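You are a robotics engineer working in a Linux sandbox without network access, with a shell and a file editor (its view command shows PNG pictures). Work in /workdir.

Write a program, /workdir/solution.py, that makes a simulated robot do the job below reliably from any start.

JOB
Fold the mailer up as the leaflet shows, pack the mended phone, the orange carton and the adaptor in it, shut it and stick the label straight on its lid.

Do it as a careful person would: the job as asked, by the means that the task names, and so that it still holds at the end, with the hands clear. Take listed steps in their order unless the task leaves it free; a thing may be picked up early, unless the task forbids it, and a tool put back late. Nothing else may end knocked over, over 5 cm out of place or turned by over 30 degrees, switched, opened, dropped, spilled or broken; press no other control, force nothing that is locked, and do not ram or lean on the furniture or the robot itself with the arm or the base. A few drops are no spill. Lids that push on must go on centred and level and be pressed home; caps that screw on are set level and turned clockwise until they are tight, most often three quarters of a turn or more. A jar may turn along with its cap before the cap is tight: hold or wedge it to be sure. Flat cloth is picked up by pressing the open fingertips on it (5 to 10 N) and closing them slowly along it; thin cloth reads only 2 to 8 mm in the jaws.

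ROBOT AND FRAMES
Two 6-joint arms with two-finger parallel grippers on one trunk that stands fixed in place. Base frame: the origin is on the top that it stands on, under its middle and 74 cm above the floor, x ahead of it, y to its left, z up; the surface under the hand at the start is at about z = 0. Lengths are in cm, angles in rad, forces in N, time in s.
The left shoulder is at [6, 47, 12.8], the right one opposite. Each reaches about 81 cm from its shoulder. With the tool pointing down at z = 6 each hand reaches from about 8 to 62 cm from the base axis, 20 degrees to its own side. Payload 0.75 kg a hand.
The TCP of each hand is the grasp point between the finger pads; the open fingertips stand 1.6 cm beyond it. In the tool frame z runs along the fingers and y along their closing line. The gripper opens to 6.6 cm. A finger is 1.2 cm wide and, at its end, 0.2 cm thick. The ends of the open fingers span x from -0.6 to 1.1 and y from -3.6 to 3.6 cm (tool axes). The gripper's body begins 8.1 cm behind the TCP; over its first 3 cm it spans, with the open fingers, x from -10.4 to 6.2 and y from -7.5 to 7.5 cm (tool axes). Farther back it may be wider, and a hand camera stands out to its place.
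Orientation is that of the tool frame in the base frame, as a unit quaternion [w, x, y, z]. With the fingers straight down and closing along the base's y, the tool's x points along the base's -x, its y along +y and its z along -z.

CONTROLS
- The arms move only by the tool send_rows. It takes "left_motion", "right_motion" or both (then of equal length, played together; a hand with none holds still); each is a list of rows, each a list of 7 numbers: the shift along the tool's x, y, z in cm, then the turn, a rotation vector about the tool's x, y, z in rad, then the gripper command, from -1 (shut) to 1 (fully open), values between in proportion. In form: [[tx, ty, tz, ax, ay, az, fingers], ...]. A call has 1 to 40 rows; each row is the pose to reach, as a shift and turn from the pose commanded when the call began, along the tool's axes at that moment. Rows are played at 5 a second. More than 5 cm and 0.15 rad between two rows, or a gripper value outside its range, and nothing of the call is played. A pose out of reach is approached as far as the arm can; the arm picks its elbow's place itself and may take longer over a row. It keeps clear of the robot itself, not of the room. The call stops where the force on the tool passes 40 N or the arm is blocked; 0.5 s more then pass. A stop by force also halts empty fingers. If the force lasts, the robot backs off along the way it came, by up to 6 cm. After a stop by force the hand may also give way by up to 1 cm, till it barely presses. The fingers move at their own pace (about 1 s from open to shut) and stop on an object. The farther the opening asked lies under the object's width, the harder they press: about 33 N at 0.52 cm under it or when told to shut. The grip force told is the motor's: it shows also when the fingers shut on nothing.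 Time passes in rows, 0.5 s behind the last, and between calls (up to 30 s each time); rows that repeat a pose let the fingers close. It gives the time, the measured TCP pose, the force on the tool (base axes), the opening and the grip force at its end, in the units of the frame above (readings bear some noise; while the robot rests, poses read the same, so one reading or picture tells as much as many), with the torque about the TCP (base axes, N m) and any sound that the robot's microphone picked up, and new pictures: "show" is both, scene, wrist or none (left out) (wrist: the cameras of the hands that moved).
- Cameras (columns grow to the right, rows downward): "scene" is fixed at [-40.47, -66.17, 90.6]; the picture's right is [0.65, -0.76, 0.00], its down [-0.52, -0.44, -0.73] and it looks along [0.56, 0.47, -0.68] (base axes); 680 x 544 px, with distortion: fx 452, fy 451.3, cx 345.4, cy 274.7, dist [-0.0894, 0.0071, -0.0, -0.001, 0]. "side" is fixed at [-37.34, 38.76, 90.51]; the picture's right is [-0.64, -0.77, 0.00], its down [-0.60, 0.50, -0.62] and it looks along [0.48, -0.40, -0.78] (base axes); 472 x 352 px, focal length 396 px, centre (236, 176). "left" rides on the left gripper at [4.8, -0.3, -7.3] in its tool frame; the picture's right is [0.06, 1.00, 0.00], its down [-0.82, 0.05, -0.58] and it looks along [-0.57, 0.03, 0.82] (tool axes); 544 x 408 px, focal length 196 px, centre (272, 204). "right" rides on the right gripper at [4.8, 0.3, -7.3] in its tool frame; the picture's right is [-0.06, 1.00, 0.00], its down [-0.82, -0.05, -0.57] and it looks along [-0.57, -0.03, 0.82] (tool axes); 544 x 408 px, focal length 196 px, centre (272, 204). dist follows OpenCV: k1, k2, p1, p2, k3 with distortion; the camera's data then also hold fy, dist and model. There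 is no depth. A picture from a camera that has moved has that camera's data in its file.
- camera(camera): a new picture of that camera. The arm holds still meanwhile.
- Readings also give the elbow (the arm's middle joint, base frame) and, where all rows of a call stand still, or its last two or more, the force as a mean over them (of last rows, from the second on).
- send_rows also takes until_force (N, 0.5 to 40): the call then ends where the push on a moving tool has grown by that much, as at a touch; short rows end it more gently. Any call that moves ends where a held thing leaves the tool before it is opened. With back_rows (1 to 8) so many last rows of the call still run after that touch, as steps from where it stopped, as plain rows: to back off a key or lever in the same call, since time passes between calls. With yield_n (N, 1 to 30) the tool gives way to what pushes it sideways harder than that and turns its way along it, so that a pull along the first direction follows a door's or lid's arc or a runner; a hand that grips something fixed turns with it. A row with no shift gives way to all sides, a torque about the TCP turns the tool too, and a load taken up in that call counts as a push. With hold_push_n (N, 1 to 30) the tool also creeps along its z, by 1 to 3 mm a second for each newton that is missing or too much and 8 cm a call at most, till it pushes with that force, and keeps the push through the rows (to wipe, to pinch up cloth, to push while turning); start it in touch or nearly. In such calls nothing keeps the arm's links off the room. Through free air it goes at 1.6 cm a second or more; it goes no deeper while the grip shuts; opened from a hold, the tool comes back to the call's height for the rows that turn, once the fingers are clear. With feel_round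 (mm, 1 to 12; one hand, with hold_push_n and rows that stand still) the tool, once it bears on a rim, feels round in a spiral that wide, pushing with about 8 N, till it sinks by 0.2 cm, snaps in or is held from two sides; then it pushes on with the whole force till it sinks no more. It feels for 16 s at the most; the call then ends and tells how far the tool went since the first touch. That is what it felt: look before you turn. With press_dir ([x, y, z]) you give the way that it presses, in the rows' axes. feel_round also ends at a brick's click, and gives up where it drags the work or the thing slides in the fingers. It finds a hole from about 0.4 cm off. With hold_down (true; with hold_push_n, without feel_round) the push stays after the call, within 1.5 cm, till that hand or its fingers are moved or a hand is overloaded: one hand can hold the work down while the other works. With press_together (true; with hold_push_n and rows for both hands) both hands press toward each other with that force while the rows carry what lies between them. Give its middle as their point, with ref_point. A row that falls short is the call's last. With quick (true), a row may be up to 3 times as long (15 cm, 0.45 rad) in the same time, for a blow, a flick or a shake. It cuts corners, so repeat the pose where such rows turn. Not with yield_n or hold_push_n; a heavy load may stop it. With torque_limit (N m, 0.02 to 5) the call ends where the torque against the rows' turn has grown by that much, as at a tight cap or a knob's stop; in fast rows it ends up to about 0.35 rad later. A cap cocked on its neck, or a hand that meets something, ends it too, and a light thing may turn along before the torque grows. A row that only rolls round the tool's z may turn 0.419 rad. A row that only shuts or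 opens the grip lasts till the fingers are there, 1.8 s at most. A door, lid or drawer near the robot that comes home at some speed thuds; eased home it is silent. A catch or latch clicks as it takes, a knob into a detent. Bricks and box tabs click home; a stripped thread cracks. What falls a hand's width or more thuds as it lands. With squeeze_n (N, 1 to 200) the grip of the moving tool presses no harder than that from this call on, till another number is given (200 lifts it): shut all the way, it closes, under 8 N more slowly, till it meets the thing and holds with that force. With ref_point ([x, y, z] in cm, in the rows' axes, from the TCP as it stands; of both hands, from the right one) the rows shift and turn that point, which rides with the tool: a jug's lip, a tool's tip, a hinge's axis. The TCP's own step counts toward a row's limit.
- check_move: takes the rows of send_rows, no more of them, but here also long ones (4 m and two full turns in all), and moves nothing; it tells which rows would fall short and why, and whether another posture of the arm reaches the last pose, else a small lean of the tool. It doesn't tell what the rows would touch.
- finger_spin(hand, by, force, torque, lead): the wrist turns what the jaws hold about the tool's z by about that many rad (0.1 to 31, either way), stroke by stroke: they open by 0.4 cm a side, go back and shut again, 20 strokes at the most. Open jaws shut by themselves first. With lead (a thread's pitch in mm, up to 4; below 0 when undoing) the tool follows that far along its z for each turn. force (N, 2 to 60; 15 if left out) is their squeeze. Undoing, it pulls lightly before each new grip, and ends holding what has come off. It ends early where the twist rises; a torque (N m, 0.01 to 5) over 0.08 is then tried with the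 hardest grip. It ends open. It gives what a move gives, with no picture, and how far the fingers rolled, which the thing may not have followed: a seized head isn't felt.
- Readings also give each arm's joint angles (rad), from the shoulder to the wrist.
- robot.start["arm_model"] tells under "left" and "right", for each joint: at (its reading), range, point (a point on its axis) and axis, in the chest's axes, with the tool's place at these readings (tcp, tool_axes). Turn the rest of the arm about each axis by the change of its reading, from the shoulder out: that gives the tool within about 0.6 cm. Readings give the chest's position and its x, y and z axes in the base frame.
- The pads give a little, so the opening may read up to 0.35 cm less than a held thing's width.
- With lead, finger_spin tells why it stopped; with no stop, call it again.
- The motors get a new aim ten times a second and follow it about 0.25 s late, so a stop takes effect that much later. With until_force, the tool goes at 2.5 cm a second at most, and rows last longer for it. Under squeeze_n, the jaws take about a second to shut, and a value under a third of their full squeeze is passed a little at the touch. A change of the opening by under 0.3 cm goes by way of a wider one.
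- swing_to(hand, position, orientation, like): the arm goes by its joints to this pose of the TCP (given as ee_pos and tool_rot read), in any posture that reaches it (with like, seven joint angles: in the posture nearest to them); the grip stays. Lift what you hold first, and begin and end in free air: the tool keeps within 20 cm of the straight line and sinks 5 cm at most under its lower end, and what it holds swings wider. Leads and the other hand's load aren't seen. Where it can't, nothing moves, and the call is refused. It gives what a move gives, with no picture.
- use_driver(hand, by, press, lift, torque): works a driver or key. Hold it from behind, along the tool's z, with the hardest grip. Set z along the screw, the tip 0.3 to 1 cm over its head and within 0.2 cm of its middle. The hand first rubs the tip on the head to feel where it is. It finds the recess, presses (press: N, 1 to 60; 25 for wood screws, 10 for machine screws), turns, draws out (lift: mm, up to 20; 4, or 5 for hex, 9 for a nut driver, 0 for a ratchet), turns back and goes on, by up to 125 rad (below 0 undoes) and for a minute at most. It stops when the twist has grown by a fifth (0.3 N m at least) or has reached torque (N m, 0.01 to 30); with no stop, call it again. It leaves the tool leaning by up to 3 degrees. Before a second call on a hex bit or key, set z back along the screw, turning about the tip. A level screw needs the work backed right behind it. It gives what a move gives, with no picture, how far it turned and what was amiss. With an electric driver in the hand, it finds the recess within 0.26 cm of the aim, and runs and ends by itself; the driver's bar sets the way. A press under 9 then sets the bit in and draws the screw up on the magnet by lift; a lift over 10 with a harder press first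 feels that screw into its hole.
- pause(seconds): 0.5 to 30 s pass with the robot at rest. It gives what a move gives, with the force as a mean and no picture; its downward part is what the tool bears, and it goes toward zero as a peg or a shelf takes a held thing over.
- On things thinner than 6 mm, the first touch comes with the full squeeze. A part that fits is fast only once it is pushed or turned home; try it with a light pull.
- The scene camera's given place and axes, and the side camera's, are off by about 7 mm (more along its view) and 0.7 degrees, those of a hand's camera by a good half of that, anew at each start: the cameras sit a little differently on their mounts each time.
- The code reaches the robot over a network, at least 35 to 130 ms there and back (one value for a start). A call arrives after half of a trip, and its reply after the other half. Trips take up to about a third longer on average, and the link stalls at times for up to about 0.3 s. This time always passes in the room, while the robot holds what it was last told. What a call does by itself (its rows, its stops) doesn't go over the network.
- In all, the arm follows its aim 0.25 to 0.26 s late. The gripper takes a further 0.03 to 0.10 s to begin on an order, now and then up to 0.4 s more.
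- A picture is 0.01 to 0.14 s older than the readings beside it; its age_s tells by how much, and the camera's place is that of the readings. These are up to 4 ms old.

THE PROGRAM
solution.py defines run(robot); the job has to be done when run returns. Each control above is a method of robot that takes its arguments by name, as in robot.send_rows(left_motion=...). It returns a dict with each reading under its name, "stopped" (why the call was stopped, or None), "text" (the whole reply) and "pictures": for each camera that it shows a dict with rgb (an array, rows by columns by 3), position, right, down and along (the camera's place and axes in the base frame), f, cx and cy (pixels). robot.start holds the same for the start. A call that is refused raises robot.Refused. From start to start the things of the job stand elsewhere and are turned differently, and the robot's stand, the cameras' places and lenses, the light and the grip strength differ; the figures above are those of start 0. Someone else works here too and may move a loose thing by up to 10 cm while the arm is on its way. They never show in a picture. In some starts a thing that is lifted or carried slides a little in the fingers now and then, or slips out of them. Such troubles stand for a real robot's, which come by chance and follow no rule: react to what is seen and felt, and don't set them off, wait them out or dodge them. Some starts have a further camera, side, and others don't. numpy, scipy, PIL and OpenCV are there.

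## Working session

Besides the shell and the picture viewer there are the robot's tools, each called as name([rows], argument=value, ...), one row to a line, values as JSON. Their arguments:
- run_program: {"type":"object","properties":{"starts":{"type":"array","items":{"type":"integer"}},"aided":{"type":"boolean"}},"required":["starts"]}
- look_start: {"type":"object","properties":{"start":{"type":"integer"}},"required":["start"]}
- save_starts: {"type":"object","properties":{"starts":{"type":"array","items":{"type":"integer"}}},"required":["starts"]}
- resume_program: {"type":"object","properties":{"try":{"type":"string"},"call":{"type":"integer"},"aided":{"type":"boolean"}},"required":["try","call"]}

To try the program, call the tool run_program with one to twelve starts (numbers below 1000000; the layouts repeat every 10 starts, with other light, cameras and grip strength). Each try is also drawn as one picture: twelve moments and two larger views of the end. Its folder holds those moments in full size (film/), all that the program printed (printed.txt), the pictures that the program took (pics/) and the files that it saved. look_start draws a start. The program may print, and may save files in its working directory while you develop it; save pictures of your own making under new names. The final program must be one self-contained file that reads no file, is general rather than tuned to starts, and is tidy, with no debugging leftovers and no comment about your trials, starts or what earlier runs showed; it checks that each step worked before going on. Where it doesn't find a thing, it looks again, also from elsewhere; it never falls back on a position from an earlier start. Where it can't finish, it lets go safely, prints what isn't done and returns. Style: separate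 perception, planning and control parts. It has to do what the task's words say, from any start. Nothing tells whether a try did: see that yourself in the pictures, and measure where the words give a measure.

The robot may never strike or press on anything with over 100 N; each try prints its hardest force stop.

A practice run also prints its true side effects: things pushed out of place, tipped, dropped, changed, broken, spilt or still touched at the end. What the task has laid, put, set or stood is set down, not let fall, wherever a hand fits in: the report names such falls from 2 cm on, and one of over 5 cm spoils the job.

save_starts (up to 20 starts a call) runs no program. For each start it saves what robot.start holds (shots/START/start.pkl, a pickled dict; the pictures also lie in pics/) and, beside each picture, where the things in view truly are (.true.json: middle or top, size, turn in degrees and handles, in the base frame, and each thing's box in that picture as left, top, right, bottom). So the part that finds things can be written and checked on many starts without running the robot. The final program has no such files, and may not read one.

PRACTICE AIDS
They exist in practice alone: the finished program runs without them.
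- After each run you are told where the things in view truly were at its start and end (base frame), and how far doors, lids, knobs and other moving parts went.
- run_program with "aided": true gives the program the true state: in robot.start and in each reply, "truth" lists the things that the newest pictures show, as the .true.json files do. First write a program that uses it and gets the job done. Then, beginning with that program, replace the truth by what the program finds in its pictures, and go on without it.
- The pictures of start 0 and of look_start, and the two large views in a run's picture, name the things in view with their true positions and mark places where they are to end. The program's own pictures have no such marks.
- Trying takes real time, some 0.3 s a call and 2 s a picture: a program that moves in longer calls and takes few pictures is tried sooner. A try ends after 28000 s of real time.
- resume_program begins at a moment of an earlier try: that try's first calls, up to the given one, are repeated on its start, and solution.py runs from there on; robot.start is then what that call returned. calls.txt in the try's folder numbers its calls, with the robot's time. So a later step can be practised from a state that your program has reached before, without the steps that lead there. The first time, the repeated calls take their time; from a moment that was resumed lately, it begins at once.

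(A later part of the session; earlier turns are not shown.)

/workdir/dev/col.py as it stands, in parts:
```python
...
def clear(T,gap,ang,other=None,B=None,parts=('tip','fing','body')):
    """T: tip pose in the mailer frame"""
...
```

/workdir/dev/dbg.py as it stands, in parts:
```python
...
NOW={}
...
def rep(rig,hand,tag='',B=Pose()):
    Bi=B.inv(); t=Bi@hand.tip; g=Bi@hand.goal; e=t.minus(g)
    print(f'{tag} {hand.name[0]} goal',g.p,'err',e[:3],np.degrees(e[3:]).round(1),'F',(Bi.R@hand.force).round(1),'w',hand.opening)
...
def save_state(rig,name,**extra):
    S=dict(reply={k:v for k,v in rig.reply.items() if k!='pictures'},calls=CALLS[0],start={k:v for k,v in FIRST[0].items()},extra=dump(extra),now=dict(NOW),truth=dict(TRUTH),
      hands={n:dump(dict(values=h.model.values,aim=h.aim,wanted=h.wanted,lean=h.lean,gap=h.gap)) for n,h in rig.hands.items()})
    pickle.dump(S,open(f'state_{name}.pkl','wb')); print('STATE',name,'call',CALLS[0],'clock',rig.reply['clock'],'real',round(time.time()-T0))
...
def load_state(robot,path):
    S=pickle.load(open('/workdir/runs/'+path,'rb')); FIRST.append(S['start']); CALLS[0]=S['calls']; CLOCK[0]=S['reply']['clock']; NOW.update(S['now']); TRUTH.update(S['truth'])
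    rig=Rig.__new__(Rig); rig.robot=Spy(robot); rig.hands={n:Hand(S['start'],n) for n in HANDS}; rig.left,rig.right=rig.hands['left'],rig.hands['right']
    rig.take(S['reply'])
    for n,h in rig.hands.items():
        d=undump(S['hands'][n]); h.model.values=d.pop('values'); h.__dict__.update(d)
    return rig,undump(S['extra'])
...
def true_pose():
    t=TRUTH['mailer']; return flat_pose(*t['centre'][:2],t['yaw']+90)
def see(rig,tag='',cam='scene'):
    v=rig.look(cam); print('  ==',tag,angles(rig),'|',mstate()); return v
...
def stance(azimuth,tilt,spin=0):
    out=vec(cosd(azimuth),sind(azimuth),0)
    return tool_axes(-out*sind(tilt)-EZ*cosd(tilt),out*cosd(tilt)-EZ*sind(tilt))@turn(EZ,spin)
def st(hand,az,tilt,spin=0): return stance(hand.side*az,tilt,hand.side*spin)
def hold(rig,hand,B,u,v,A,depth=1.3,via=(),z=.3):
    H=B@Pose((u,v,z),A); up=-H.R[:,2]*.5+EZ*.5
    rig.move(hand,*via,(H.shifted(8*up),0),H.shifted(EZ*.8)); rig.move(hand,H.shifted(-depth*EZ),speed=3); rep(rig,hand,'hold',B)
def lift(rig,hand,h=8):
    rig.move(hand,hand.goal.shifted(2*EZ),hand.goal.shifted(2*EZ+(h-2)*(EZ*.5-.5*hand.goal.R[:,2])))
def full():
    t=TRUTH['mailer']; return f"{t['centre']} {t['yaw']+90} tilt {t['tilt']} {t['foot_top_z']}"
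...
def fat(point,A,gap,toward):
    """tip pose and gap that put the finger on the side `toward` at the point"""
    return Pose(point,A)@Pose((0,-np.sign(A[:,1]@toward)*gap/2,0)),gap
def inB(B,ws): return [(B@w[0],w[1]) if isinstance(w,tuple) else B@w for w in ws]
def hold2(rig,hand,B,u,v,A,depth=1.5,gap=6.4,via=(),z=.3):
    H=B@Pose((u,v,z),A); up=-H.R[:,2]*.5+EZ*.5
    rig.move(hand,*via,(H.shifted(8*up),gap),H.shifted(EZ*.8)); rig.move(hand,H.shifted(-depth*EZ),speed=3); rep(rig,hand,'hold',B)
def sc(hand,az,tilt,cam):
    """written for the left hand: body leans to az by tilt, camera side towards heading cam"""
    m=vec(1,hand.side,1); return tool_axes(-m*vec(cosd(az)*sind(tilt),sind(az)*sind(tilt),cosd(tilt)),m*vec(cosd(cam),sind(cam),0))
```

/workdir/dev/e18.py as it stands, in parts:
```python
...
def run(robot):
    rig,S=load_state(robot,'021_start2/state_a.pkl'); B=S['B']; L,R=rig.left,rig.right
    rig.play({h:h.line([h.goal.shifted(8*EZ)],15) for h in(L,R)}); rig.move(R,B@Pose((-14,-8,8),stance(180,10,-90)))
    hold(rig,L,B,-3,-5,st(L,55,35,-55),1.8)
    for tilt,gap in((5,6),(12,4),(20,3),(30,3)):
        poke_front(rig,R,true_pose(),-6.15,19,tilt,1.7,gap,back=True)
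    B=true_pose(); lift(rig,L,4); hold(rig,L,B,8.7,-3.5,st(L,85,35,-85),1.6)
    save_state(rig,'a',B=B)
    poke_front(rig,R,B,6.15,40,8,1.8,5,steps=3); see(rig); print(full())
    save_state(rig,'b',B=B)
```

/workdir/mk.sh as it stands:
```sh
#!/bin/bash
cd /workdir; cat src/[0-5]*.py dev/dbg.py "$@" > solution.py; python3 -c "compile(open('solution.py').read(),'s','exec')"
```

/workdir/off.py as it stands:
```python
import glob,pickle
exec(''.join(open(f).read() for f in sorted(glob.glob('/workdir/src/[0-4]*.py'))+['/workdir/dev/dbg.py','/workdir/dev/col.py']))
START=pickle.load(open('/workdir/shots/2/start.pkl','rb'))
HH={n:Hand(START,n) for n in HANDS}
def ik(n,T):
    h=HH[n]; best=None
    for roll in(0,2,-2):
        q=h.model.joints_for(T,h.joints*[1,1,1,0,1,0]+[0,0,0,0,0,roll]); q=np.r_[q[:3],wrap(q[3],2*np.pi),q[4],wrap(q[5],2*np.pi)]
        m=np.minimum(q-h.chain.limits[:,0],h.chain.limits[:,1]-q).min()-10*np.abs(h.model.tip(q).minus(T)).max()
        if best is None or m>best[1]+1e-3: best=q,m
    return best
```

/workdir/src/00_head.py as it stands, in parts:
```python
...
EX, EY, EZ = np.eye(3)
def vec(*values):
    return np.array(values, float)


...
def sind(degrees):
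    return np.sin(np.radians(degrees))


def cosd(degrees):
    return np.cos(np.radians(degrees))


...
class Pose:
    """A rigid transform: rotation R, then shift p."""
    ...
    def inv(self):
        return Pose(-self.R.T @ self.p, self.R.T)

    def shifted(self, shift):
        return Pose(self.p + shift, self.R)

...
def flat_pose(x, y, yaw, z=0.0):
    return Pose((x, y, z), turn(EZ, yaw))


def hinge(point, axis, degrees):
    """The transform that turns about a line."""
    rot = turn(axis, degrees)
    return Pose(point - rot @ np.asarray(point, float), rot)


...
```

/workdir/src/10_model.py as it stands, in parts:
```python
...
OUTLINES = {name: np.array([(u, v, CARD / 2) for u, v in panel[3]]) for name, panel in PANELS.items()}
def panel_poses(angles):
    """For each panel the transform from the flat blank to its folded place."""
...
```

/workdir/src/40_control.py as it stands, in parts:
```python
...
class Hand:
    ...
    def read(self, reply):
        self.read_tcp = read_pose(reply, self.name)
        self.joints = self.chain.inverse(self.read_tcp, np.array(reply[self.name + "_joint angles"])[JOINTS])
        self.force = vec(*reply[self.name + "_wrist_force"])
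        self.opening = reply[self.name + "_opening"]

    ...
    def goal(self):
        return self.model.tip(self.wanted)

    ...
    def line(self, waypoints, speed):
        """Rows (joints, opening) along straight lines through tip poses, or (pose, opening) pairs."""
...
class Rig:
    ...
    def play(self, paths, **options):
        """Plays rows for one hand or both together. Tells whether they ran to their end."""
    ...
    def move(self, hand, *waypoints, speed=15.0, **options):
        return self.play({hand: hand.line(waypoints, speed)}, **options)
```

resume_program(try="027_start2", call=78, aided=true)

```text
start 2: the program ran to its end; ended at 167 s after 30 calls; force stops 0; side effects: send box is still touched; send box left inner is still touched; picture: runs/037_start2/film.png
truly, at the start (base frame, cm): mailer middle [19.9, -4.8, 0.2], turned -102.0 degrees; mended phone middle [6.2, 21.9, 0.8], turned -108.0 degrees; mailer inside top [20.3, -4.9, 0.3], turned -102.0 degrees; orange carton middle [6.2, 33.3, 0.8], turned -110.0 degrees; adaptor middle [27.7, 23.9, 1.1], turned -108.0 degrees; label middle [24.0, -46.6, 7.5], turned -78.0 degrees; mailer lid middle [38.7, -8.9, 0.2], turned to -0.0 degrees (shut 90.0, open 0.0); mailer back wall middle [29.4, -6.9, 0.2], turned to -0.0 degrees (shut 90.0, open 0.0); mailer right lid wing middle [36.2, -20.5, 0.2], turned to 0.0 degrees (shut 90.0, open 0.0); mailer right back ear middle [26.6, -19.3, 0.2], turned to 0.0 degrees (shut 90.0, open 0.0); mailer tuck flap middle [47.7, -10.9, 0.2], turned to -0.0 degrees (shut 90.0, open 0.0); mailer left lid wing middle [41.3, 2.6, 0.2], turned to 0.0 degrees (shut 90.0, open 0.0); mailer left inner wall middle [24.6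, 16.3, 0.2], turned to 0.0 degrees (shut 90.0, open 0.0); mailer right outer wall middle [17.0, -18.4, 0.2], turned to 0.0 degrees (shut 90.0, open 0.0); mailer left back ear middle [32.0, 5.6, 0.2], turned to 0.0 degrees (shut 90.0, open 0.0); mailer left wall top middle [23.7, 12.5, 0.2], turned to 0.0 degrees (shut 90.0, open 0.0)
truly, at the end (base frame, cm): mailer middle [25.2, -7.1, 0.2], turned -92.0 degrees; mended phone middle [6.2, 21.9, 0.8], turned -108.0 degrees; mailer inside top [25.6, -7.1, 0.3], turned -92.0 degrees; orange carton middle [6.2, 33.3, 0.8], turned -110.0 degrees; adaptor middle [27.7, 23.9, 1.1], turned -108.0 degrees; label middle [24.0, -46.6, 7.5], turned -78.0 degrees; mailer left inner wall middle [25.6, 3.8, 11.3], turned to -13.6 degrees (shut 90.0, open 0.0); mailer left wall top middle [25.5, 2.9, 7.6], turned to -2.4 degrees (shut 90.0, open 0.0); mailer front wall middle [15.5, -6.8, 0.2], turned to 0.1 degrees (shut 90.0, open 0.0); mailer right outer wall middle [24.8, -21.0, 0.2], turned to 0.5 degrees (shut 90.0, open 0.0); mailer left outer wall middle [25.6, 3.1, 3.7], turned to 92.1 degrees (shut 90.0, open 0.0); mailer back wall middle [34.9, -7.4, 0.8], turned to 9.7 degrees (shut 90.0, open 0.0); mailer right front ear middle [15.2, -19.6, 0.2], turned to 0.5 degrees (shut 90.0, open 0.0); mailer right back ear middle [34.3, -20.2, 0.7], turned to 0.1 degrees (shut 90.0, open 0.0); mailer right wall top middle [24.6, -24.9, 0.2], turned to 0.0 degrees (shut 90.0, open 0.0); mailer left back ear middle [35.2, 5.3, 0.7], turned to 0.0 degrees (shut 90.0, open 0.0)
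truly, parts that move: mailer lid turns from 90 (shut) to 0 (open) degrees: -0 at the start, -0 to 0.1 on the way, 0.1 at the end; mailer back wall turns from 90 (shut) to 0 (open) degrees: -0 at the start, -0 to 9.7 on the way, 9.7 at the end; mailer right lid wing turns from 90 (shut) to 0 (open) degrees: 0 at the start, 0 to 0.1 on the way, 0.1 at the end; mailer right back ear turns from 90 (shut) to 0 (open) degrees: 0 at the start, 0 to 0.1 on the way, 0.1 at the end; mailer tuck flap turns from 90 (shut) to 0 (open) degrees: -0 at the start, -0 to -0 on the way, -0 at the end; mailer left lid wing turns from 90 (shut) to 0 (open) degrees: 0 at the start, 0 to 0.1 on the way, 0.1 at the end; mailer left inner wall turns from 90 (shut) to 0 (open) degrees: 0 at the start, -44.1 to 4.7 on the way, -13.6 at the end; mailer right outer wall turns from 90 (shut) to 0 (open) degrees: 0 at the start, 0 to 1.3 on the way, 0.5 at the end
hold r goal [ 8.7 -3.  -0.7] err [0.08 0.07 0.8 ] [ 0.4 -0.3  0. ] F [-1.5 -5.6 19.2] w 0.0
under l goal [-3.5  22.59  1.71] err [ 0.17 -0.12  0.01] [-0.1 -0.   0.2] F [-3.5  5.5  2.9] w 3.95
  == under back=9 outerR=1 outerL=1 | mailer [25.2, -7.2, 1.1] -2.0 tilt 9
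hold r goal [-1.  -3.  -0.3] err [0.17 0.41 0.84] [ 1.2 -0.2 -0.2] F [-2.6 -7.6 16.7] w 6.42
held l goal [-3.5  22.59  1.71] err [ 0.26 -0.23  0.02] [-0.1 -0.2  0.4] F [-2.6  3.9  2.1] w 3.97
  == held back=9 innerL=2 topL=2 outerL=4 | mailer [25.2, -7.2, 0.2] -2.0 tilt 0
STATE a call 88 clock 147.5 real 25
up l goal [ 0.    6.3  12.99] err [ 0.1  -0.    0.02] [-0.2 -0.   0.4] F [-5.9  8.9  0. ] w 3.97
  == up back=9 innerL=5 topL=5 outerL=100 | mailer [25.2, -7.2, 0.2] -2.0 tilt 0
up l goal [-0.    4.87 11.89] err [0.21 0.01 0.13] [-0.1  0.   0.6] F [-6.2  9.  -0.6] w 3.95
  == up back=9 innerL=4 topL=5 outerL=108 | mailer [25.2, -7.2, 0.2] -2.0 tilt 0
over l goal [-0.    8.49  7.28] err [ 0.1   0.07 -0.05] [ 0.2 -0.  -0.1] F [  8.  -15.6   0.2] w 6.42
  == over back=10 innerL=-17 topL=-4 outerL=93 | mailer [25.2, -7.1, 0.2] -2.0 tilt 0
down 60 l goal [-0.    8.3   5.52] err [ 0.09  0.02 -0.07] [ 0.  -0.3  0.4] F [ 0.9 -1.5  5.3] w 5.22
  == down 60 back=10 innerL=-16 topL=-3 outerL=95 | mailer [25.2, -7.1, 0.2] -2.0 tilt 0
down 72 l goal [-0.    8.63  3.94] err [ 0.06 -0.07  0.02] [-0.2 -0.4 -0.4] F [-1.9  2.5  4. ] w 3.63
  == down 72 back=10 innerL=-44 topL=-15 outerL=116 | mailer [25.2, -7.1, 0.2] -2.0 tilt 0
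down 82 l goal [-0.    9.37  3.08] err [ 0.07 -0.46  1.2 ] [-1.6 -0.9  0.2] F [ 2.  -4.2  4. ] w 2.6
  == down 82 back=10 innerL=-39 topL=-15 outerL=113 | mailer [25.2, -7.1, 0.2] -2.0 tilt 0
down 90 l goal [-0.   10.05  2.75] err [ 0.13 -0.93  2.26] [-3.2 -1.4  0.4] F [  4.6 -10.4  14.7] w 1.54
  == down 90 back=10 innerL=-27 topL=-11 outerL=106 | mailer [25.2, -7.1, 0.2] -2.0 tilt 0
down 90 l goal [-0.    9.9   2.75] err [ 0.12 -1.23  2.51] [-3.4 -1.5  0.1] F [-5.4  9.  20.7] w 0.63
  == down 90 back=10 innerL=-19 topL=-11 outerL=106 | mailer [25.2, -7.1, 0.2] -2.0 tilt 0
open l goal [-0.    9.9   2.75] err [ 0.04 -0.99  1.24] [-1.8 -0.8 -0. ] F [-0.3 -0.   9.4] w 4.1
  == open back=10 innerL=-43 topL=-15 outerL=119 | mailer [25.2, -7.1, 0.2] -2.0 tilt 0
away l goal [-0.    9.9  12.75] err [-0.05 -0.12  0.11] [-0.  -0.3  0. ] F [ 1.4 -2.2 -5.8] w 3.99
  == away back=10 innerL=-14 topL=-2 outerL=92 | mailer [25.2, -7.1, 0.2] -2.0 tilt 0
```

```bash
cd /workdir
cat >> dev/dbg.py <<'EOF'
def finger_points(gap):
    t=np.r_[0,np.arange(.1,8.01,.1)]; rows=[]
    for x,y in((-.5-.31*t,.073*t),(-.5-.31*t,.23+.34*t),(.5+.24*t,.073*t),(.5+.24*t,.23+.34*t)):
        for s in(1,-1): rows.append(np.c_[x,s*(y+gap/2),-t])
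    return np.vstack(rows)
def inside(p,O):
    ins=np.zeros(len(p),bool)
    for a,b in zip(O,np.roll(O,-1,0)):
        if a[1]!=b[1]: ins^=((a[1]>p[:,1])!=(b[1]>p[:,1]))&(p[:,0]<a[0]+(p[:,1]-a[1])*(b[0]-a[0])/(b[1]-a[1]))
    return ins
def behind(ang,names,u,v,A,extra=0):
    """closed tip pose that just touches the outer face of the (coplanar) panels, its tip under blank point u,v"""
    P=panel_poses(ang)[names[0]]; X=finger_points(0)@(P.R.T@A).T+vec(u,v,0)
    m=np.any([inside(X,OUTLINES[n]) for n in names],0)
    return Pose(P@vec(u,v,-X[m,2].max()-extra),A)
EOF
cat > dev/e24.py <<'EOF'
def run(robot):
    rig,S=load_state(robot,'021_start2/state_a.pkl'); B=S['B']; L,R=rig.left,rig.right
    def tell(h,t,c='scene'): rep(rig,h,t,B); see(rig,t,c)
    def go(h,*ws,speed=8): assert rig.move(h,*inB(B,ws),speed=speed)
    rig.play({h:h.line([h.goal.shifted(8*EZ)],15) for h in(L,R)}); go(R,Pose((-14,-8,8),stance(180,10,-90)),speed=20)
    hold(rig,L,B,8.7,-3.5,st(L,85,35,-85),1.3)
    # poke
    v=-6; edge=vec(-13.25,v,0); A=stance(180,8,-90); gap=5; pre=1.8
    def P(d,z,phi=0): return fat(hinge(vec(6.15,0,0),EY,phi)@edge-EX*d+EZ*z,A,gap,-EX)
    def where(): p=(B.inv()@R.tip).p-(P(0,0)[0].p); return round(-p[0],2),round(p[2],2)
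    go(R,P(.9,2),P(.9,.7),speed=15); go(R,P(.9,-.4),speed=3); d,z0=where()
    go(R,P(-pre*.8,z0-.1),speed=2); d,z=where(); print(z0,d,z)
    go(R,*[P(d-pre*(1 if a<30 else .5),z0,a) for a in np.arange(5,51,5)],speed=5); tell(R,'poked','left')
    go(R,*[P(d+(50-a)*.1,z0,a) for a in (45,40,35,30)],speed=8); tell(R,'rest','left')
    print(full()); phi=NOW['back'][0]
    # front
    gap=3; A=stance(180,35,-90)
    def P(u,z): return fat(vec(u,-6,z),A,gap,-EX)
    def Q(phi,r=5.5): return P(-6.15-r*cosd(phi)-.2*sind(phi),.15+r*sind(phi)-.2*cosd(phi))
    go(R,P(-15,6),P(-14.5,.7),P(-11.9,.7),speed=10)
    lift(rig,L,7); hold(rig,L,B,2.5,2,st(L,60,35,-60),1); tell(R,'held')
    go(R,*[Q(a) for a in np.linspace(5,160,12)]); tell(R,'top','left')
    go(R,*[Q(a) for a in np.linspace(160,60,7)],P(-12,10),speed=12); tell(R,'rest','left')
    save_state(rig,'a',B=B)
EOF
./mk.sh dev/e24.py; cat > /tmp/t.py <<'EOF'
exec(open('off.py').read())
B=flat_pose(25,-7.1,-2); R=HH['right']; L=HH['left']
o=(Pose((-2.5,-4,.3),sc(R,150,18,0)),6.4); print(ik('right',B@o[0]),ik('right',flat_pose(20,-7,0)@o[0]))
print(clear(*o,{'front':78,'back':20},other=(Pose((2.5,2,0),st(L,60,35,-60)),0)))
G=['back','backearL','lid','wingL']
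for phi,r,v,az,t in((20,13.9,13.5,90,52),(35,13.9,13.5,80,62),(50,13.5,13.3,65,72),(65,12,12,55,72),(80,9,8,55,62),(95,6,6,55,52),(120,6,5,50,45),(145,6,5,45,42)):
    T=behind({'back':phi},G,6.15+r,v,st(L,az,t,0)); print(phi,T.p,ik('left',B@T)[1].round(2),clear(T,0,{'back':phi,'front':78,'lid':min(0,100-phi)},other=o))
EOF
python /tmp/t.py
```

```text
(array([ 1.27,  0.21,  2.09, -0.37,  0.64, -1.54]), np.float64(1.0094697799671581)) (array([ 1.4 ,  0.18,  2.14, -0.4 ,  0.66, -1.41]), np.float64(0.9643528056199715))
tip: table -0.4 base -0.1 | fing: frontearR -0.0 front -0.0 | body: frontearR 1.1 front 1.1
20 [20.55 13.5   1.21] 0.55 tip: table 0.8 wingL 2.1 | fing: wingL 0.0 table 1.5 | body: table 2.2 wingL 5.4
35 [19.   13.5   6.03] 0.56 tip: wingL 0.9 lid 4.5 | fing: wingL 0.0 lid 5.3 | body: table 5.1 wingL 6.4
50 [15.95 13.3   9.55] 0.5 tip: wingL 0.3 lid 4.0 | fing: wingL 0.0 lid 5.0 | body: table 6.7 wingL 6.7
65 [11.98 12.   10.67] 0.5 tip: wingL 0.1 lid 2.6 | fing: wingL 0.0 lid 3.6 | body: wingL 5.2 table 7.8
80 [8.25 8.   8.92] 0.56 tip: lid 0.0 wingL 0.2 | fing: lid 0.0 wingL 0.0 | body: wingL 1.2 tuck 3.9
95 [6.1  6.   6.17] 0.57 tip: back -0.0 lid 0.1 | fing: lid 0.2 back 0.4 | body: wingL -0.1 tuck 1.9
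120 [3.43 5.   5.51] 0.58 tip: back 0.0 lid 0.3 | fing: lid 0.5 back 0.8 | body: wingL -0.1 tuck 2.3
145 [1.45 5.   3.89] 0.56 tip: back 0.0 lid 0.5 | fing: lid 0.9 back 1.1 | body: wingL 0.6 tuck 2.3
```

resume_program(try="021_start2", call=29, aided=true)

```text
start 2: the program ran to its end; ended at 99 s after 20 calls; force stops 0; side effects: send box is still touched; picture: runs/038_start2/film.png
truly, at the start (base frame, cm): mailer middle [19.9, -4.8, 0.2], turned -102.0 degrees; mended phone middle [6.2, 21.9, 0.8], turned -108.0 degrees; mailer inside top [20.3, -4.9, 0.3], turned -102.0 degrees; orange carton middle [6.2, 33.3, 0.8], turned -110.0 degrees; adaptor middle [27.7, 23.9, 1.1], turned -108.0 degrees; label middle [24.0, -46.6, 7.5], turned -78.0 degrees; mailer lid middle [38.7, -8.9, 0.2], turned to -0.0 degrees (shut 90.0, open 0.0); mailer back wall middle [29.4, -6.9, 0.2], turned to -0.0 degrees (shut 90.0, open 0.0); mailer right lid wing middle [36.2, -20.5, 0.2], turned to 0.0 degrees (shut 90.0, open 0.0); mailer right back ear middle [26.6, -19.3, 0.2], turned to 0.0 degrees (shut 90.0, open 0.0); mailer tuck flap middle [47.7, -10.9, 0.2], turned to -0.0 degrees (shut 90.0, open 0.0); mailer left lid wing middle [41.3, 2.6, 0.2], turned to 0.0 degrees (shut 90.0, open 0.0); mailer left inner wall middle [24.6, 16.3, 0.2], turned to 0.0 degrees (shut 90.0, open 0.0); mailer right outer wall middle [17.0, -18.4, 0.2], turned to 0.0 degrees (shut 90.0, open 0.0); mailer left back ear middle [32.0, 5.6, 0.2], turned to 0.0 degrees (shut 90.0, open 0.0); mailer left wall top middle [23.7, 12.5, 0.2], turned to 0.0 degrees (shut 90.0, open 0.0)
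truly, at the end (base frame, cm): mailer middle [25.4, -7.1, 0.2], turned -92.0 degrees; mended phone middle [6.2, 21.9, 0.8], turned -108.0 degrees; mailer inside top [25.8, -7.1, 0.3], turned -92.0 degrees; orange carton middle [6.2, 33.3, 0.8], turned -110.0 degrees; adaptor middle [27.7, 23.9, 1.1], turned -108.0 degrees; label middle [24.0, -46.6, 7.5], turned -78.0 degrees; mailer back wall middle [35.1, -7.4, 0.3], turned to 1.9 degrees (shut 90.0, open 0.0); mailer left outer wall middle [25.8, 6.8, 0.2], turned to 0.1 degrees (shut 90.0, open 0.0); mailer left back ear middle [35.3, 5.3, 0.3], turned to 0.1 degrees (shut 90.0, open 0.0); mailer front wall middle [15.7, -6.8, 0.2], turned to 0.0 degrees (shut 90.0, open 0.0); mailer right front ear middle [15.4, -19.6, 0.2], turned to 0.0 degrees (shut 90.0, open 0.0); mailer left wall top middle [25.9, 10.6, 0.2], turned to -0.0 degrees (shut 90.0, open 0.0); mailer left front ear middle [16.2, 5.9, 0.2], turned to 0.0 degrees (shut 90.0, open 0.0); mailer lid middle [44.6, -7.7, 0.6], turned to -0.2 degrees (shut 90.0, open 0.0); mailer right back ear middle [34.5, -20.2, 0.3], turned to 0.1 degrees (shut 90.0, open 0.0); mailer right outer wall middle [24.9, -21.0, 0.2], turned to 0.1 degrees (shut 90.0, open 0.0)
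truly, parts that move: mailer lid turns from 90 (shut) to 0 (open) degrees: -0 at the start, -0.2 to 0.1 on the way, -0.2 at the end; mailer back wall turns from 90 (shut) to 0 (open) degrees: -0 at the start, -0 to 1.9 on the way, 1.9 at the end; mailer right lid wing turns from 90 (shut) to 0 (open) degrees: 0 at the start, 0 to 0.1 on the way, 0.1 at the end; mailer right back ear turns from 90 (shut) to 0 (open) degrees: 0 at the start, 0 to 0.1 on the way, 0.1 at the end; mailer tuck flap turns from 90 (shut) to 0 (open) degrees: -0 at the start, -0 to -0 on the way, -0 at the end; mailer left lid wing turns from 90 (shut) to 0 (open) degrees: 0 at the start, 0 to 0.1 on the way, 0.1 at the end; mailer left inner wall turns from 90 (shut) to 0 (open) degrees: 0 at the start, 0 to 0 on the way, 0 at the end; mailer right outer wall turns from 90 (shut) to 0 (open) degrees: 0 at the start, 0 to 0.1 on the way, 0.1 at the end
hold l goal [ 8.7 -3.5 -1. ] err [ 0.17 -0.23  1.06] [-0.9  0.   0.2] F [-0.2  1.9 13.3] w 0.0
-0.25 -0.03 -0.22
poked r goal [-2.91 -6.   14.96] err [-0.07  0.11  0.14] [0.  0.  0.2] F [-3.7 -9.2 -4.4] w 5.0
  == poked back=2 | mailer [25.4, -7.2, 0.3] -2.0 tilt 2
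rest r goal [-10.15  -6.     9.8 ] err [ 0.06 -0.    0.09] [-0.1 -0.3  0. ] F [0.7 1.2 5.4] w 5.0
  == rest back=2 | mailer [25.4, -7.2, 0.3] -2.0 tilt 2
[25.4, -7.2, 0.3] -2.0 tilt 2 [0.0, 0.6]
hold l goal [ 2.5  2.  -0.7] err [0.07 0.08 0.96] [-0.5  0.4  0.4] F [-4.3 11.2 16. ] w 0.0
held r goal [-10.67  -6.     1.56] err [0.01 0.12 0.05] [-0.2 -0.1  0.2] F [-3.   8.2 -3.7] w 3.04
  == held back=2 | mailer [25.3, -7.1, 0.2] -2.0 tilt 0
top r goal [ 0.18 -6.    3.08] err [-0.11  0.09  0.1 ] [-0.  -0.1 -0.1] F [-0.7  2.   4.1] w 3.04
  == top back=2 | mailer [25.4, -7.1, 0.2] -2.0 tilt 0
rest r goal [-10.77  -6.    10.86] err [-0.07 -0.09  0.18] [ 0.1 -0.2  0.3] F [ 0.9  0.4 -6.4] w 3.04
  == rest back=2 | mailer [25.4, -7.1, 0.2] -2.0 tilt 0
STATE a call 49 clock 98.9 real 54
```

```bash
cd /workdir; python - <<'EOF'
s=open('dev/e24.py').read()
a=s.index("    go(R,P(.9,2),P(.9,.7)"); b=s.index("    # front")
s=s[:a]+'''    for top in (30,48):
        go(R,P(1.2,2),P(.9,.7),speed=15); go(R,P(.9,-.4),speed=3); d,z0=where()
        go(R,P(-pre*.8,z0-.1),speed=2); d,z=where(); print(z0,d,z)
        go(R,*[P(d-pre*(1 if a<32 else .4),z0,a) for a in np.arange(6,top+1,6)],speed=10); tell(R,'poked','left')
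        go(R,*[P(d+.2*k,z0,top*(1-k/8)) for k in range(1,5)],P(1.5,z0,top*.35),speed=10); tell(R,'rest','left')
        print(full())
'''+s[b:]
s=s.replace("st(L,85,35,-85),1.3)","st(L,85,35,-85),1.6)")
open('dev/e24.py','w').write(s)
EOF
./mk.sh dev/e24.py
```

```text
(no output)
```

resume_program(try="021_start2", call=29, aided=true)

```text
start 2: the program ran to its end; ended at 107 s after 27 calls; force stops 0; side effects: send box is still touched; picture: runs/039_start2/film.png
truly, at the start (base frame, cm): mailer middle [19.9, -4.8, 0.2], turned -102.0 degrees; mended phone middle [6.2, 21.9, 0.8], turned -108.0 degrees; mailer inside top [20.3, -4.9, 0.3], turned -102.0 degrees; orange carton middle [6.2, 33.3, 0.8], turned -110.0 degrees; adaptor middle [27.7, 23.9, 1.1], turned -108.0 degrees; label middle [24.0, -46.6, 7.5], turned -78.0 degrees; mailer lid middle [38.7, -8.9, 0.2], turned to -0.0 degrees (shut 90.0, open 0.0); mailer back wall middle [29.4, -6.9, 0.2], turned to -0.0 degrees (shut 90.0, open 0.0); mailer right lid wing middle [36.2, -20.5, 0.2], turned to 0.0 degrees (shut 90.0, open 0.0); mailer right back ear middle [26.6, -19.3, 0.2], turned to 0.0 degrees (shut 90.0, open 0.0); mailer tuck flap middle [47.7, -10.9, 0.2], turned to -0.0 degrees (shut 90.0, open 0.0); mailer left lid wing middle [41.3, 2.6, 0.2], turned to 0.0 degrees (shut 90.0, open 0.0); mailer left inner wall middle [24.6, 16.3, 0.2], turned to 0.0 degrees (shut 90.0, open 0.0); mailer right outer wall middle [17.0, -18.4, 0.2], turned to 0.0 degrees (shut 90.0, open 0.0); mailer left back ear middle [32.0, 5.6, 0.2], turned to 0.0 degrees (shut 90.0, open 0.0); mailer left wall top middle [23.7, 12.5, 0.2], turned to 0.0 degrees (shut 90.0,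 open 0.0)
truly, at the end (base frame, cm): mailer middle [25.6, -7.5, 0.2], turned -90.0 degrees; mended phone middle [6.2, 21.9, 0.8], turned -108.0 degrees; mailer inside top [26.0, -7.5, 0.3], turned -90.0 degrees; orange carton middle [6.2, 33.3, 0.8], turned -110.0 degrees; adaptor middle [27.7, 23.9, 1.1], turned -108.0 degrees; label middle [24.0, -46.6, 7.5], turned -78.0 degrees; mailer back wall middle [35.2, -7.6, 0.9], turned to 11.8 degrees (shut 90.0, open 0.0); mailer front wall middle [18.3, -7.5, 3.5], turned to 72.6 degrees (shut 90.0, open 0.0); mailer left outer wall middle [25.6, 6.4, 0.2], turned to 0.0 degrees (shut 90.0, open 0.0); mailer left back ear middle [35.1, 5.2, 0.9], turned to 0.1 degrees (shut 90.0, open 0.0); mailer right front ear middle [18.1, -20.3, 3.3], turned to -6.0 degrees (shut 90.0, open 0.0); mailer left front ear middle [18.1, 5.2, 3.3], turned to -6.0 degrees (shut 90.0, open 0.0); mailer left wall top middle [25.6, 10.2, 0.2], turned to -0.0 degrees (shut 90.0, open 0.0); mailer lid middle [44.5, -7.6, 2.8], turned to -0.7 degrees (shut 90.0, open 0.0); mailer right back ear middle [35.0, -20.3, 0.9], turned to 0.1 degrees (shut 90.0, open 0.0); mailer right outer wall middle [25.5, -21.4, 0.2], turned to 0.0 degrees (shut 90.0, open 0.0)
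truly, parts that move: mailer lid turns from 90 (shut) to 0 (open) degrees: -0 at the start, -0.7 to 0.4 on the way, -0.7 at the end; mailer back wall turns from 90 (shut) to 0 (open) degrees: -0 at the start, -0 to 46.3 on the way, 11.8 at the end; mailer right lid wing turns from 90 (shut) to 0 (open) degrees: 0 at the start, 0 to 0.1 on the way, 0.1 at the end; mailer right back ear turns from 90 (shut) to 0 (open) degrees: 0 at the start, 0 to 0.1 on the way, 0.1 at the end; mailer tuck flap turns from 90 (shut) to 0 (open) degrees: -0 at the start, -0 to -0 on the way, -0 at the end; mailer left lid wing turns from 90 (shut) to 0 (open) degrees: 0 at the start, 0 to 0.1 on the way, 0.1 at the end; mailer left inner wall turns from 90 (shut) to 0 (open) degrees: 0 at the start, 0 to 0 on the way, 0 at the end; mailer right outer wall turns from 90 (shut) to 0 (open) degrees: 0 at the start, 0 to 1.4 on the way, 0 at the end
hold l goal [ 8.7 -3.5 -1.3] err [ 0.16 -0.35  1.36] [-1.3  0.  -0.1] F [-0.6  2.2 15.3] w 0.0
-0.24 -0.06 -0.23
poked r goal [-6.32 -6.    9.81] err [-0.01  0.18 -0.  ] [ 0.3  0.2 -0. ] F [ 1.   0.3 -6.8] w 5.0
  == poked back=2 | mailer [25.3, -7.2, 0.3] -2.0 tilt 1
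rest r goal [-11.95  -6.     3.64] err [-0.08  0.22  0.17] [ 0.3 -0.1  0.2] F [-0.1  2.   4.5] w 5.0
  == rest back=2 | mailer [25.3, -7.2, 0.3] -2.0 tilt 1
[25.3, -7.2, 0.3] -2.0 tilt 1 [0.0, 0.6]
-0.23 -0.32 -0.24
poked r goal [-3.32 -6.   14.53] err [-0.5   0.23 -0.11] [0.2 0.5 0.4] F [-4.9 -7.9 -5.5] w 5.02
  == poked back=46 outerR=1 front=7 | mailer [27.3, -7.3, 4.7] -2.0 tilt 47
rest r goal [-11.45  -6.     5.73] err [0.08 0.05 0.19] [ 0.2 -0.2 -0.1] F [0.2 1.4 4.5] w 5.0
  == rest back=11 outerR=1 front=1 | mailer [25.4, -7.3, 1.3] -2.0 tilt 11
[25.4, -7.3, 1.3] -2.0 tilt 11 [0.0, 2.6]
hold l goal [ 2.5  2.  -0.7] err [-0.04 -0.06  1.04] [-0.9  0.5  0.5] F [-4.7 12.  15.9] w 0.0
held r goal [-10.67  -6.     1.56] err [ 0.01  0.07 -0.01] [ 0.1 -0.1  0.2] F [-2.5  8.  -4.4] w 3.1
  == held back=11 outerL=1 front=11 | mailer [25.4, -7.4, 0.3] -1.0 tilt 1
top r goal [ 0.18 -6.    3.08] err [-0.67  0.43  0.94] [ 0.8 -0.6  1.2] F [-7.9 -4.1 21.4] w 2.94
  == top back=12 front=143 frontearL=-14 frontearR=-14 | mailer [25.5, -7.5, 0.2] 0.0 tilt 0
rest r goal [-10.77  -6.    10.86] err [0.15 0.14 0.05] [ 0.2 -0.2 -0. ] F [-0.7 -0.1 -6.6] w 3.04
  == rest back=12 front=73 frontearL=-6 frontearR=-6 | mailer [25.6, -7.5, 0.2] 0.0 tilt 0
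STATE a call 56 clock 106.7 real 77
```

```bash
cd /workdir; cat > dev/e25.py <<'EOF'
def run(robot):
    rig,S=load_state(robot,'039_start2/state_a.pkl'); B=true_pose(); L,R=rig.left,rig.right
    def tell(h,t,c='scene'): rep(rig,h,t,B); see(rig,t,c)
    def go(h,*ws,speed=8): assert rig.move(h,*inB(B,ws),speed=speed)
    A=sc(R,180,10,0)
    go(R,Pose((-10,-8,12),sc(R,180,10,90)),Pose((-5,-6,12),A),speed=15)
    lift(rig,L,10); go(L,Pose((12,18,12),st(L,90,45,0)),speed=15)
    hold2(rig,R,B,-2.3,-3,A,depth=.7,gap=5); tell(R,'held'); B=true_pose(); phi=NOW['back'][0]
    G=['back','backearL','lid','wingL']
    def T(phi,r,v,az,t,e=0): return behind({'back':phi},G,6.15+r,v,st(L,az,t,0),e)
    t0=T(phi,13.9,14.1,90,52,.3); print(t0.p)
    go(L,(t0.shifted(vec(0,3,3)),0),t0.shifted(vec(0,3,0)),t0); tell(L,'under')
    save_state(rig,'a',B=B)
    for ws in (((22,13.9,14.1,90,56),(35,13.9,13.9,80,62)),((50,13.5,13.3,65,72),(65,12,12,55,72)),((80,9,8,55,62),(95,6,6,55,52)),((108,6,5.5,52,48),(120,6,5,50,45)),((135,6,5,45,42),(155,6,5,45,42))):
        go(L,*[T(*w) for w in ws]); tell(L,f'phi {ws[-1][0]}')
    go(L,*[T(a,6,5,50,45) for a in (130,110,90)],T(70,6,6,60,62),T(60,7,18,75,62)); tell(L,'rest')
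    save_state(rig,'b',B=B)
EOF
./mk.sh dev/e25.py
```

```text
(no output)
```

resume_program(try="039_start2", call=56, aided=true)

```text
start 2: the program crashed; ended at 121 s after 7 calls; force stops 1, the hardest at 40 N; side effects: send box is still touched; picture: runs/040_start2/film.png
truly, at the start (base frame, cm): mailer middle [19.9, -4.8, 0.2], turned -102.0 degrees; mended phone middle [6.2, 21.9, 0.8], turned -108.0 degrees; mailer inside top [20.3, -4.9, 0.3], turned -102.0 degrees; orange carton middle [6.2, 33.3, 0.8], turned -110.0 degrees; adaptor middle [27.7, 23.9, 1.1], turned -108.0 degrees; label middle [24.0, -46.6, 7.5], turned -78.0 degrees; mailer lid middle [38.7, -8.9, 0.2], turned to -0.0 degrees (shut 90.0, open 0.0); mailer back wall middle [29.4, -6.9, 0.2], turned to -0.0 degrees (shut 90.0, open 0.0); mailer right lid wing middle [36.2, -20.5, 0.2], turned to 0.0 degrees (shut 90.0, open 0.0); mailer right back ear middle [26.6, -19.3, 0.2], turned to 0.0 degrees (shut 90.0, open 0.0); mailer tuck flap middle [47.7, -10.9, 0.2], turned to -0.0 degrees (shut 90.0, open 0.0); mailer left lid wing middle [41.3, 2.6, 0.2], turned to 0.0 degrees (shut 90.0, open 0.0); mailer left inner wall middle [24.6, 16.3, 0.2], turned to 0.0 degrees (shut 90.0, open 0.0); mailer right outer wall middle [17.0, -18.4, 0.2], turned to 0.0 degrees (shut 90.0, open 0.0); mailer left back ear middle [32.0, 5.6, 0.2], turned to 0.0 degrees (shut 90.0, open 0.0); mailer left wall top middle [23.7, 12.5, 0.2], turned to 0.0 degrees (shut 90.0, open 0.0)
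truly, at the end (base frame, cm): mailer middle [25.6, -7.5, 0.2], turned -90.0 degrees; mended phone middle [6.2, 21.9, 0.8], turned -108.0 degrees; mailer inside top [26.0, -7.5, 0.3], turned -90.0 degrees; orange carton middle [6.2, 33.3, 0.8], turned -110.0 degrees; adaptor middle [27.7, 23.9, 1.1], turned -108.0 degrees; label middle [24.0, -46.6, 7.5], turned -78.0 degrees; mailer front wall middle [18.3, -7.5, 3.5], turned to 72.5 degrees (shut 90.0, open 0.0); mailer left lid wing middle [44.6, 4.3, 2.8], turned to 0.1 degrees (shut 90.0, open 0.0); mailer right front ear middle [18.1, -20.3, 3.3], turned to -6.0 degrees (shut 90.0, open 0.0); mailer right outer wall middle [25.5, -21.4, 0.2], turned to 0.0 degrees (shut 90.0, open 0.0); mailer back wall middle [35.2, -7.6, 0.9], turned to 12.0 degrees (shut 90.0, open 0.0); mailer left back ear middle [35.1, 5.2, 0.9], turned to 0.1 degrees (shut 90.0, open 0.0); mailer right wall top middle [25.5, -25.3, 0.2], turned to -0.0 degrees (shut 90.0, open 0.0); mailer right back ear middle [35.0, -20.3, 0.9], turned to 0.1 degrees (shut 90.0, open 0.0); mailer left front ear middle [18.1, 5.2, 3.3], turned to -6.0 degrees (shut 90.0, open 0.0); mailer left outer wall middle [25.6, 6.4, 0.2], turned to 0.0 degrees (shut 90.0, open 0.0)
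truly, parts that move: mailer lid turns from 90 (shut) to 0 (open) degrees: -0 at the start, -0.7 to 0.4 on the way, -0.5 at the end; mailer back wall turns from 90 (shut) to 0 (open) degrees: -0 at the start, -0 to 46.3 on the way, 12 at the end; mailer right lid wing turns from 90 (shut) to 0 (open) degrees: 0 at the start, 0 to 0.1 on the way, 0.1 at the end; mailer right back ear turns from 90 (shut) to 0 (open) degrees: 0 at the start, 0 to 0.1 on the way, 0.1 at the end; mailer tuck flap turns from 90 (shut) to 0 (open) degrees: -0 at the start, -0 to -0 on the way, -0 at the end; mailer left lid wing turns from 90 (shut) to 0 (open) degrees: 0 at the start, 0 to 0.1 on the way, 0.1 at the end; mailer left inner wall turns from 90 (shut) to 0 (open) degrees: 0 at the start, 0 to 0 on the way, -0 at the end; mailer right outer wall turns from 90 (shut) to 0 (open) degrees: 0 at the start, 0 to 1.4 on the way, 0 at the end
hold r goal [-2.3 -3.  -0.4] err [0.1  0.19 0.5 ] [ 0.3 -0.  -0.2] F [ 0.3  2.9 16.7] w 5.04
held r goal [-2.3 -3.  -0.4] err [0.1  0.19 0.5 ] [ 0.3 -0.  -0.2] F [ 0.3  2.9 16.7] w 5.04
  == held back=12 front=72 frontearL=-6 frontearR=-6 | mailer [25.6, -7.5, 0.2] 0.0 tilt 0
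[20.42 14.1  -0.17]
   >> call 63 stopped in row 12 (left hand): the force on the tool passed its limit at 40 N (the readings are from after the stop); the commanded pose is now the measured one
Traceback (most recent call last):
  File "solution.py", line 798, in run
    go(L,(t0.shifted(vec(0,3,3)),0),t0.shifted(vec(0,3,0)),t0); tell(L,'under')
    ~~^^^^^^^^^^^^^^^^^^^^^^^^^^^^^^^^^^^^^^^^^^^^^^^^^^^^^^^^
  File "solution.py", line 790, in go
    def go(h,*ws,speed=8): assert rig.move(h,*inB(B,ws),speed=speed)
                                  ~~~~~~~~^^^^^^^^^^^^^^^^^^^^^^^^^^
AssertionError
```

```bash
cd /workdir; sed -i 's/t0=T(phi,13.9,14.1,90,52,.3)/t0=Pose((20.3,14.4,.6),st(L,90,52,0))/; s/(((22,13.9,14.1,90,56),(35,13.9,13.9,80,62))/(((22,13.9,14.4,90,56),(35,13.9,14.1,80,62))/' dev/e25.py; ./mk.sh dev/e25.py
```

```text
(no output)
```

resume_program(try="039_start2", call=56, aided=true)

```text
start 2: the program crashed; ended at 130 s after 18 calls; force stops 0; side effects: send box is still touched; send box back is still touched; send box lid is still touched; picture: runs/041_start2/film.png
truly, at the start (base frame, cm): mailer middle [19.9, -4.8, 0.2], turned -102.0 degrees; mended phone middle [6.2, 21.9, 0.8], turned -108.0 degrees; mailer inside top [20.3, -4.9, 0.3], turned -102.0 degrees; orange carton middle [6.2, 33.3, 0.8], turned -110.0 degrees; adaptor middle [27.7, 23.9, 1.1], turned -108.0 degrees; label middle [24.0, -46.6, 7.5], turned -78.0 degrees; mailer lid middle [38.7, -8.9, 0.2], turned to -0.0 degrees (shut 90.0, open 0.0); mailer back wall middle [29.4, -6.9, 0.2], turned to -0.0 degrees (shut 90.0, open 0.0); mailer right lid wing middle [36.2, -20.5, 0.2], turned to 0.0 degrees (shut 90.0, open 0.0); mailer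 right back ear middle [26.6, -19.3, 0.2], turned to 0.0 degrees (shut 90.0, open 0.0); mailer tuck flap middle [47.7, -10.9, 0.2], turned to -0.0 degrees (shut 90.0, open 0.0); mailer left lid wing middle [41.3, 2.6, 0.2], turned to 0.0 degrees (shut 90.0, open 0.0); mailer left inner wall middle [24.6, 16.3, 0.2], turned to 0.0 degrees (shut 90.0, open 0.0); mailer right outer wall middle [17.0, -18.4, 0.2], turned to 0.0 degrees (shut 90.0, open 0.0); mailer left back ear middle [32.0, 5.6, 0.2], turned to 0.0 degrees (shut 90.0, open 0.0); mailer left wall top middle [23.7, 12.5, 0.2], turned to 0.0 degrees (shut 90.0, open 0.0)
truly, at the end (base frame, cm): mailer middle [25.8, -7.7, 0.2], turned -92.0 degrees; mended phone middle [6.2, 21.9, 0.8], turned -108.0 degrees; mailer inside top [26.2, -7.7, 0.3], turned -92.0 degrees; orange carton middle [6.2, 33.3, 0.8], turned -110.0 degrees; adaptor middle [27.7, 23.9, 1.1], turned -108.0 degrees; label middle [24.0, -46.6, 7.5], turned -78.0 degrees; mailer front wall middle [18.6, -7.5, 3.5], turned to 72.4 degrees (shut 90.0, open 0.0); mailer back wall middle [30.5, -7.8, 3.4], turned to 113.8 degrees (shut 90.0, open 0.0); mailer left lid wing middle [27.5, 4.1, 12.4], turned to 9.2 degrees (shut 90.0, open 0.0); mailer lid middle [27.6, -7.7, 12.5], turned to -9.7 degrees (shut 90.0, open 0.0); mailer left outer wall middle [26.2, 6.2, 0.2], turned to 0.1 degrees (shut 90.0, open 0.0); mailer right front ear middle [18.0, -20.2, 3.3], turned to -6.0 degrees (shut 90.0, open 0.0); mailer right outer wall middle [25.4, -21.6, 0.2], turned to 0.0 degrees (shut 90.0, open 0.0); mailer right back ear middle [30.2, -20.6, 3.3], turned to 0.1 degrees (shut 90.0, open 0.0); mailer left wall top middle [26.3, 10.1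, 0.2], turned to -0.0 degrees (shut 90.0, open 0.0); mailer left front ear middle [18.7, 5.3, 3.3], turned to -6.0 degrees (shut 90.0, open 0.0)
truly, parts that move: mailer lid turns from 90 (shut) to 0 (open) degrees: -0 at the start, -9.7 to 6.3 on the way, -9.7 at the end; mailer back wall turns from 90 (shut) to 0 (open) degrees: -0 at the start, -0 to 113.8 on the way, 113.8 at the end; mailer right lid wing turns from 90 (shut) to 0 (open) degrees: 0 at the start, 0 to 0 on the way, 0 at the end; mailer right back ear turns from 90 (shut) to 0 (open) degrees: 0 at the start, 0 to 0.1 on the way, 0.1 at the end; mailer tuck flap turns from 90 (shut) to 0 (open) degrees: -0 at the start, -0 to -0 on the way, -0 at the end; mailer left lid wing turns from 90 (shut) to 0 (open) degrees: 0 at the start, -1.3 to 25 on the way, 9.2 at the end; mailer left inner wall turns from 90 (shut) to 0 (open) degrees: 0 at the start, 0 to 0 on the way, -0 at the end; mailer right outer wall turns from 90 (shut) to 0 (open) degrees: 0 at the start, 0 to 0.1 on the way, 0 at the end
6.2] w 5.04
  == held back=12 front=72 frontearL=-6 frontearR=-6 | mailer [25.6, -7.6, 0.2] 0.0 tilt 0
[20.3 14.4  0.6]
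under l goal [20.3 14.4  0.6] err [ 0.26  0.27 -0.09] [ 0.2 -0.2  0.2] F [-10.4   8.4   3.2] w 0.0
  == under lid=-1 back=12 wingL=-1 front=72 frontearL=-6 frontearR=-6 | mailer [25.6, -7.6, 0.2] 0.0 tilt 0
STATE a call 64 clock 121.2 real 34
phi 35 l goal [18.67 14.1   6.51] err [ 0.09  0.07 -0.17] [ 0.3 -0.3  0. ] F [-11.    6.5   1.5] w 0.0
  == phi 35 lid=2 back=29 wingL=10 front=72 frontearL=-6 frontearR=-6 | mailer [25.8, -7.7, 0.2] -1.0 tilt 0
phi 65 l goal [11.98 12.   10.67] err [ 0.83  0.53 -0.1 ] [0.1 0.3 1.2] F [-10.    7.3   0.9] w 0.0
  == phi 65 lid=6 back=52 wingL=25 front=72 frontearL=-6 frontearR=-6 | mailer [25.8, -7.7, 0.2] -2.0 tilt 0
phi 95 l goal [6.1  6.   6.17] err [1.31 0.62 0.35] [-0.7 -0.4  1.4] F [ 3.2  3.6 -4. ] w 0.0
  == phi 95 lid=4 back=86 wingL=17 front=72 frontearL=-6? frontearR=-6 | mailer [25.8, -7.7, 0.2] -2.0 tilt 0
phi 120 l goal [3.43 5.   5.51] err [1.15 0.29 0.22] [-0.7 -0.3  1.4] F [-4.3  9.6  2.6] w 0.0
  == phi 120 back=110 wingL=9 front=72 frontearL=-6? frontearR=-6 | mailer [25.8, -7.7, 0.2] -2.0 tilt 0
phi 155 l goal [0.89 5.   3.06] err [3.66 0.8  1.51] [-2.  -1.5  4.3] F [18.8 -9.6  5. ] w 0.0
  == phi 155 lid=-10 back=114 wingL=9 front=72 frontearL=-6? frontearR=-6 | mailer [25.8, -7.7, 0.2] -2.0 tilt 0
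Traceback (most recent call last):
  File "solution.py", line 802, in run
    go(L,*[T(a,6,5,50,45) for a in (130,110,90)],T(70,6,6,60,62),T(60,7,18,75,62)); tell(L,'rest')
                                                                 ~^^^^^^^^^^^^^^^
  File "solution.py", line 796, in T
    def T(phi,r,v,az,t,e=0): return behind({'back':phi},G,6.15+r,v,st(L,az,t,0),e)
                                    ~~~~~~^^^^^^^^^^^^^^^^^^^^^^^^^^^^^^^^^^^^^^^^
  File "solution.py", line 786, in behind
    return Pose(P@vec(u,v,-X[m,2].max()-extra),A)
                           ~~~~~~~~~~^^
ValueError: zero-size array to reduction operation maximum which has no identity
```

```bash
cd /workdir; ls runs/041_start2/film runs/041_start2/pics | tail -32; python - <<'EOF'
import cv2,glob
f=sorted(glob.glob('runs/041_start2/film/*.*'))
for x in f[-3:]: print(x,cv2.imread(x).shape)
EOF
```

```text
runs/041_start2/film:
00_107s.png
01_113s.png
02_118s.png
03_118s.png
04_121s.png
05_123s.png
06_125s.png
07_127s.png
08_128s.png
09_128s.png
10_130s.png
11_130s.png

runs/041_start2/pics:
077_left.json
077_left.png
084_scene.json
084_scene.png
086_scene.json
086_scene.png
088_scene.json
088_scene.png
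090_scene.json
090_scene.png
092_scene.json
092_scene.png
094_scene.json
094_scene.png
096_scene.json
096_scene.png
runs/041_start2/film/09_128s.png (400, 640, 3)
runs/041_start2/film/10_130s.png (400, 640, 3)
runs/041_start2/film/11_130s.png (400, 640, 3)
```

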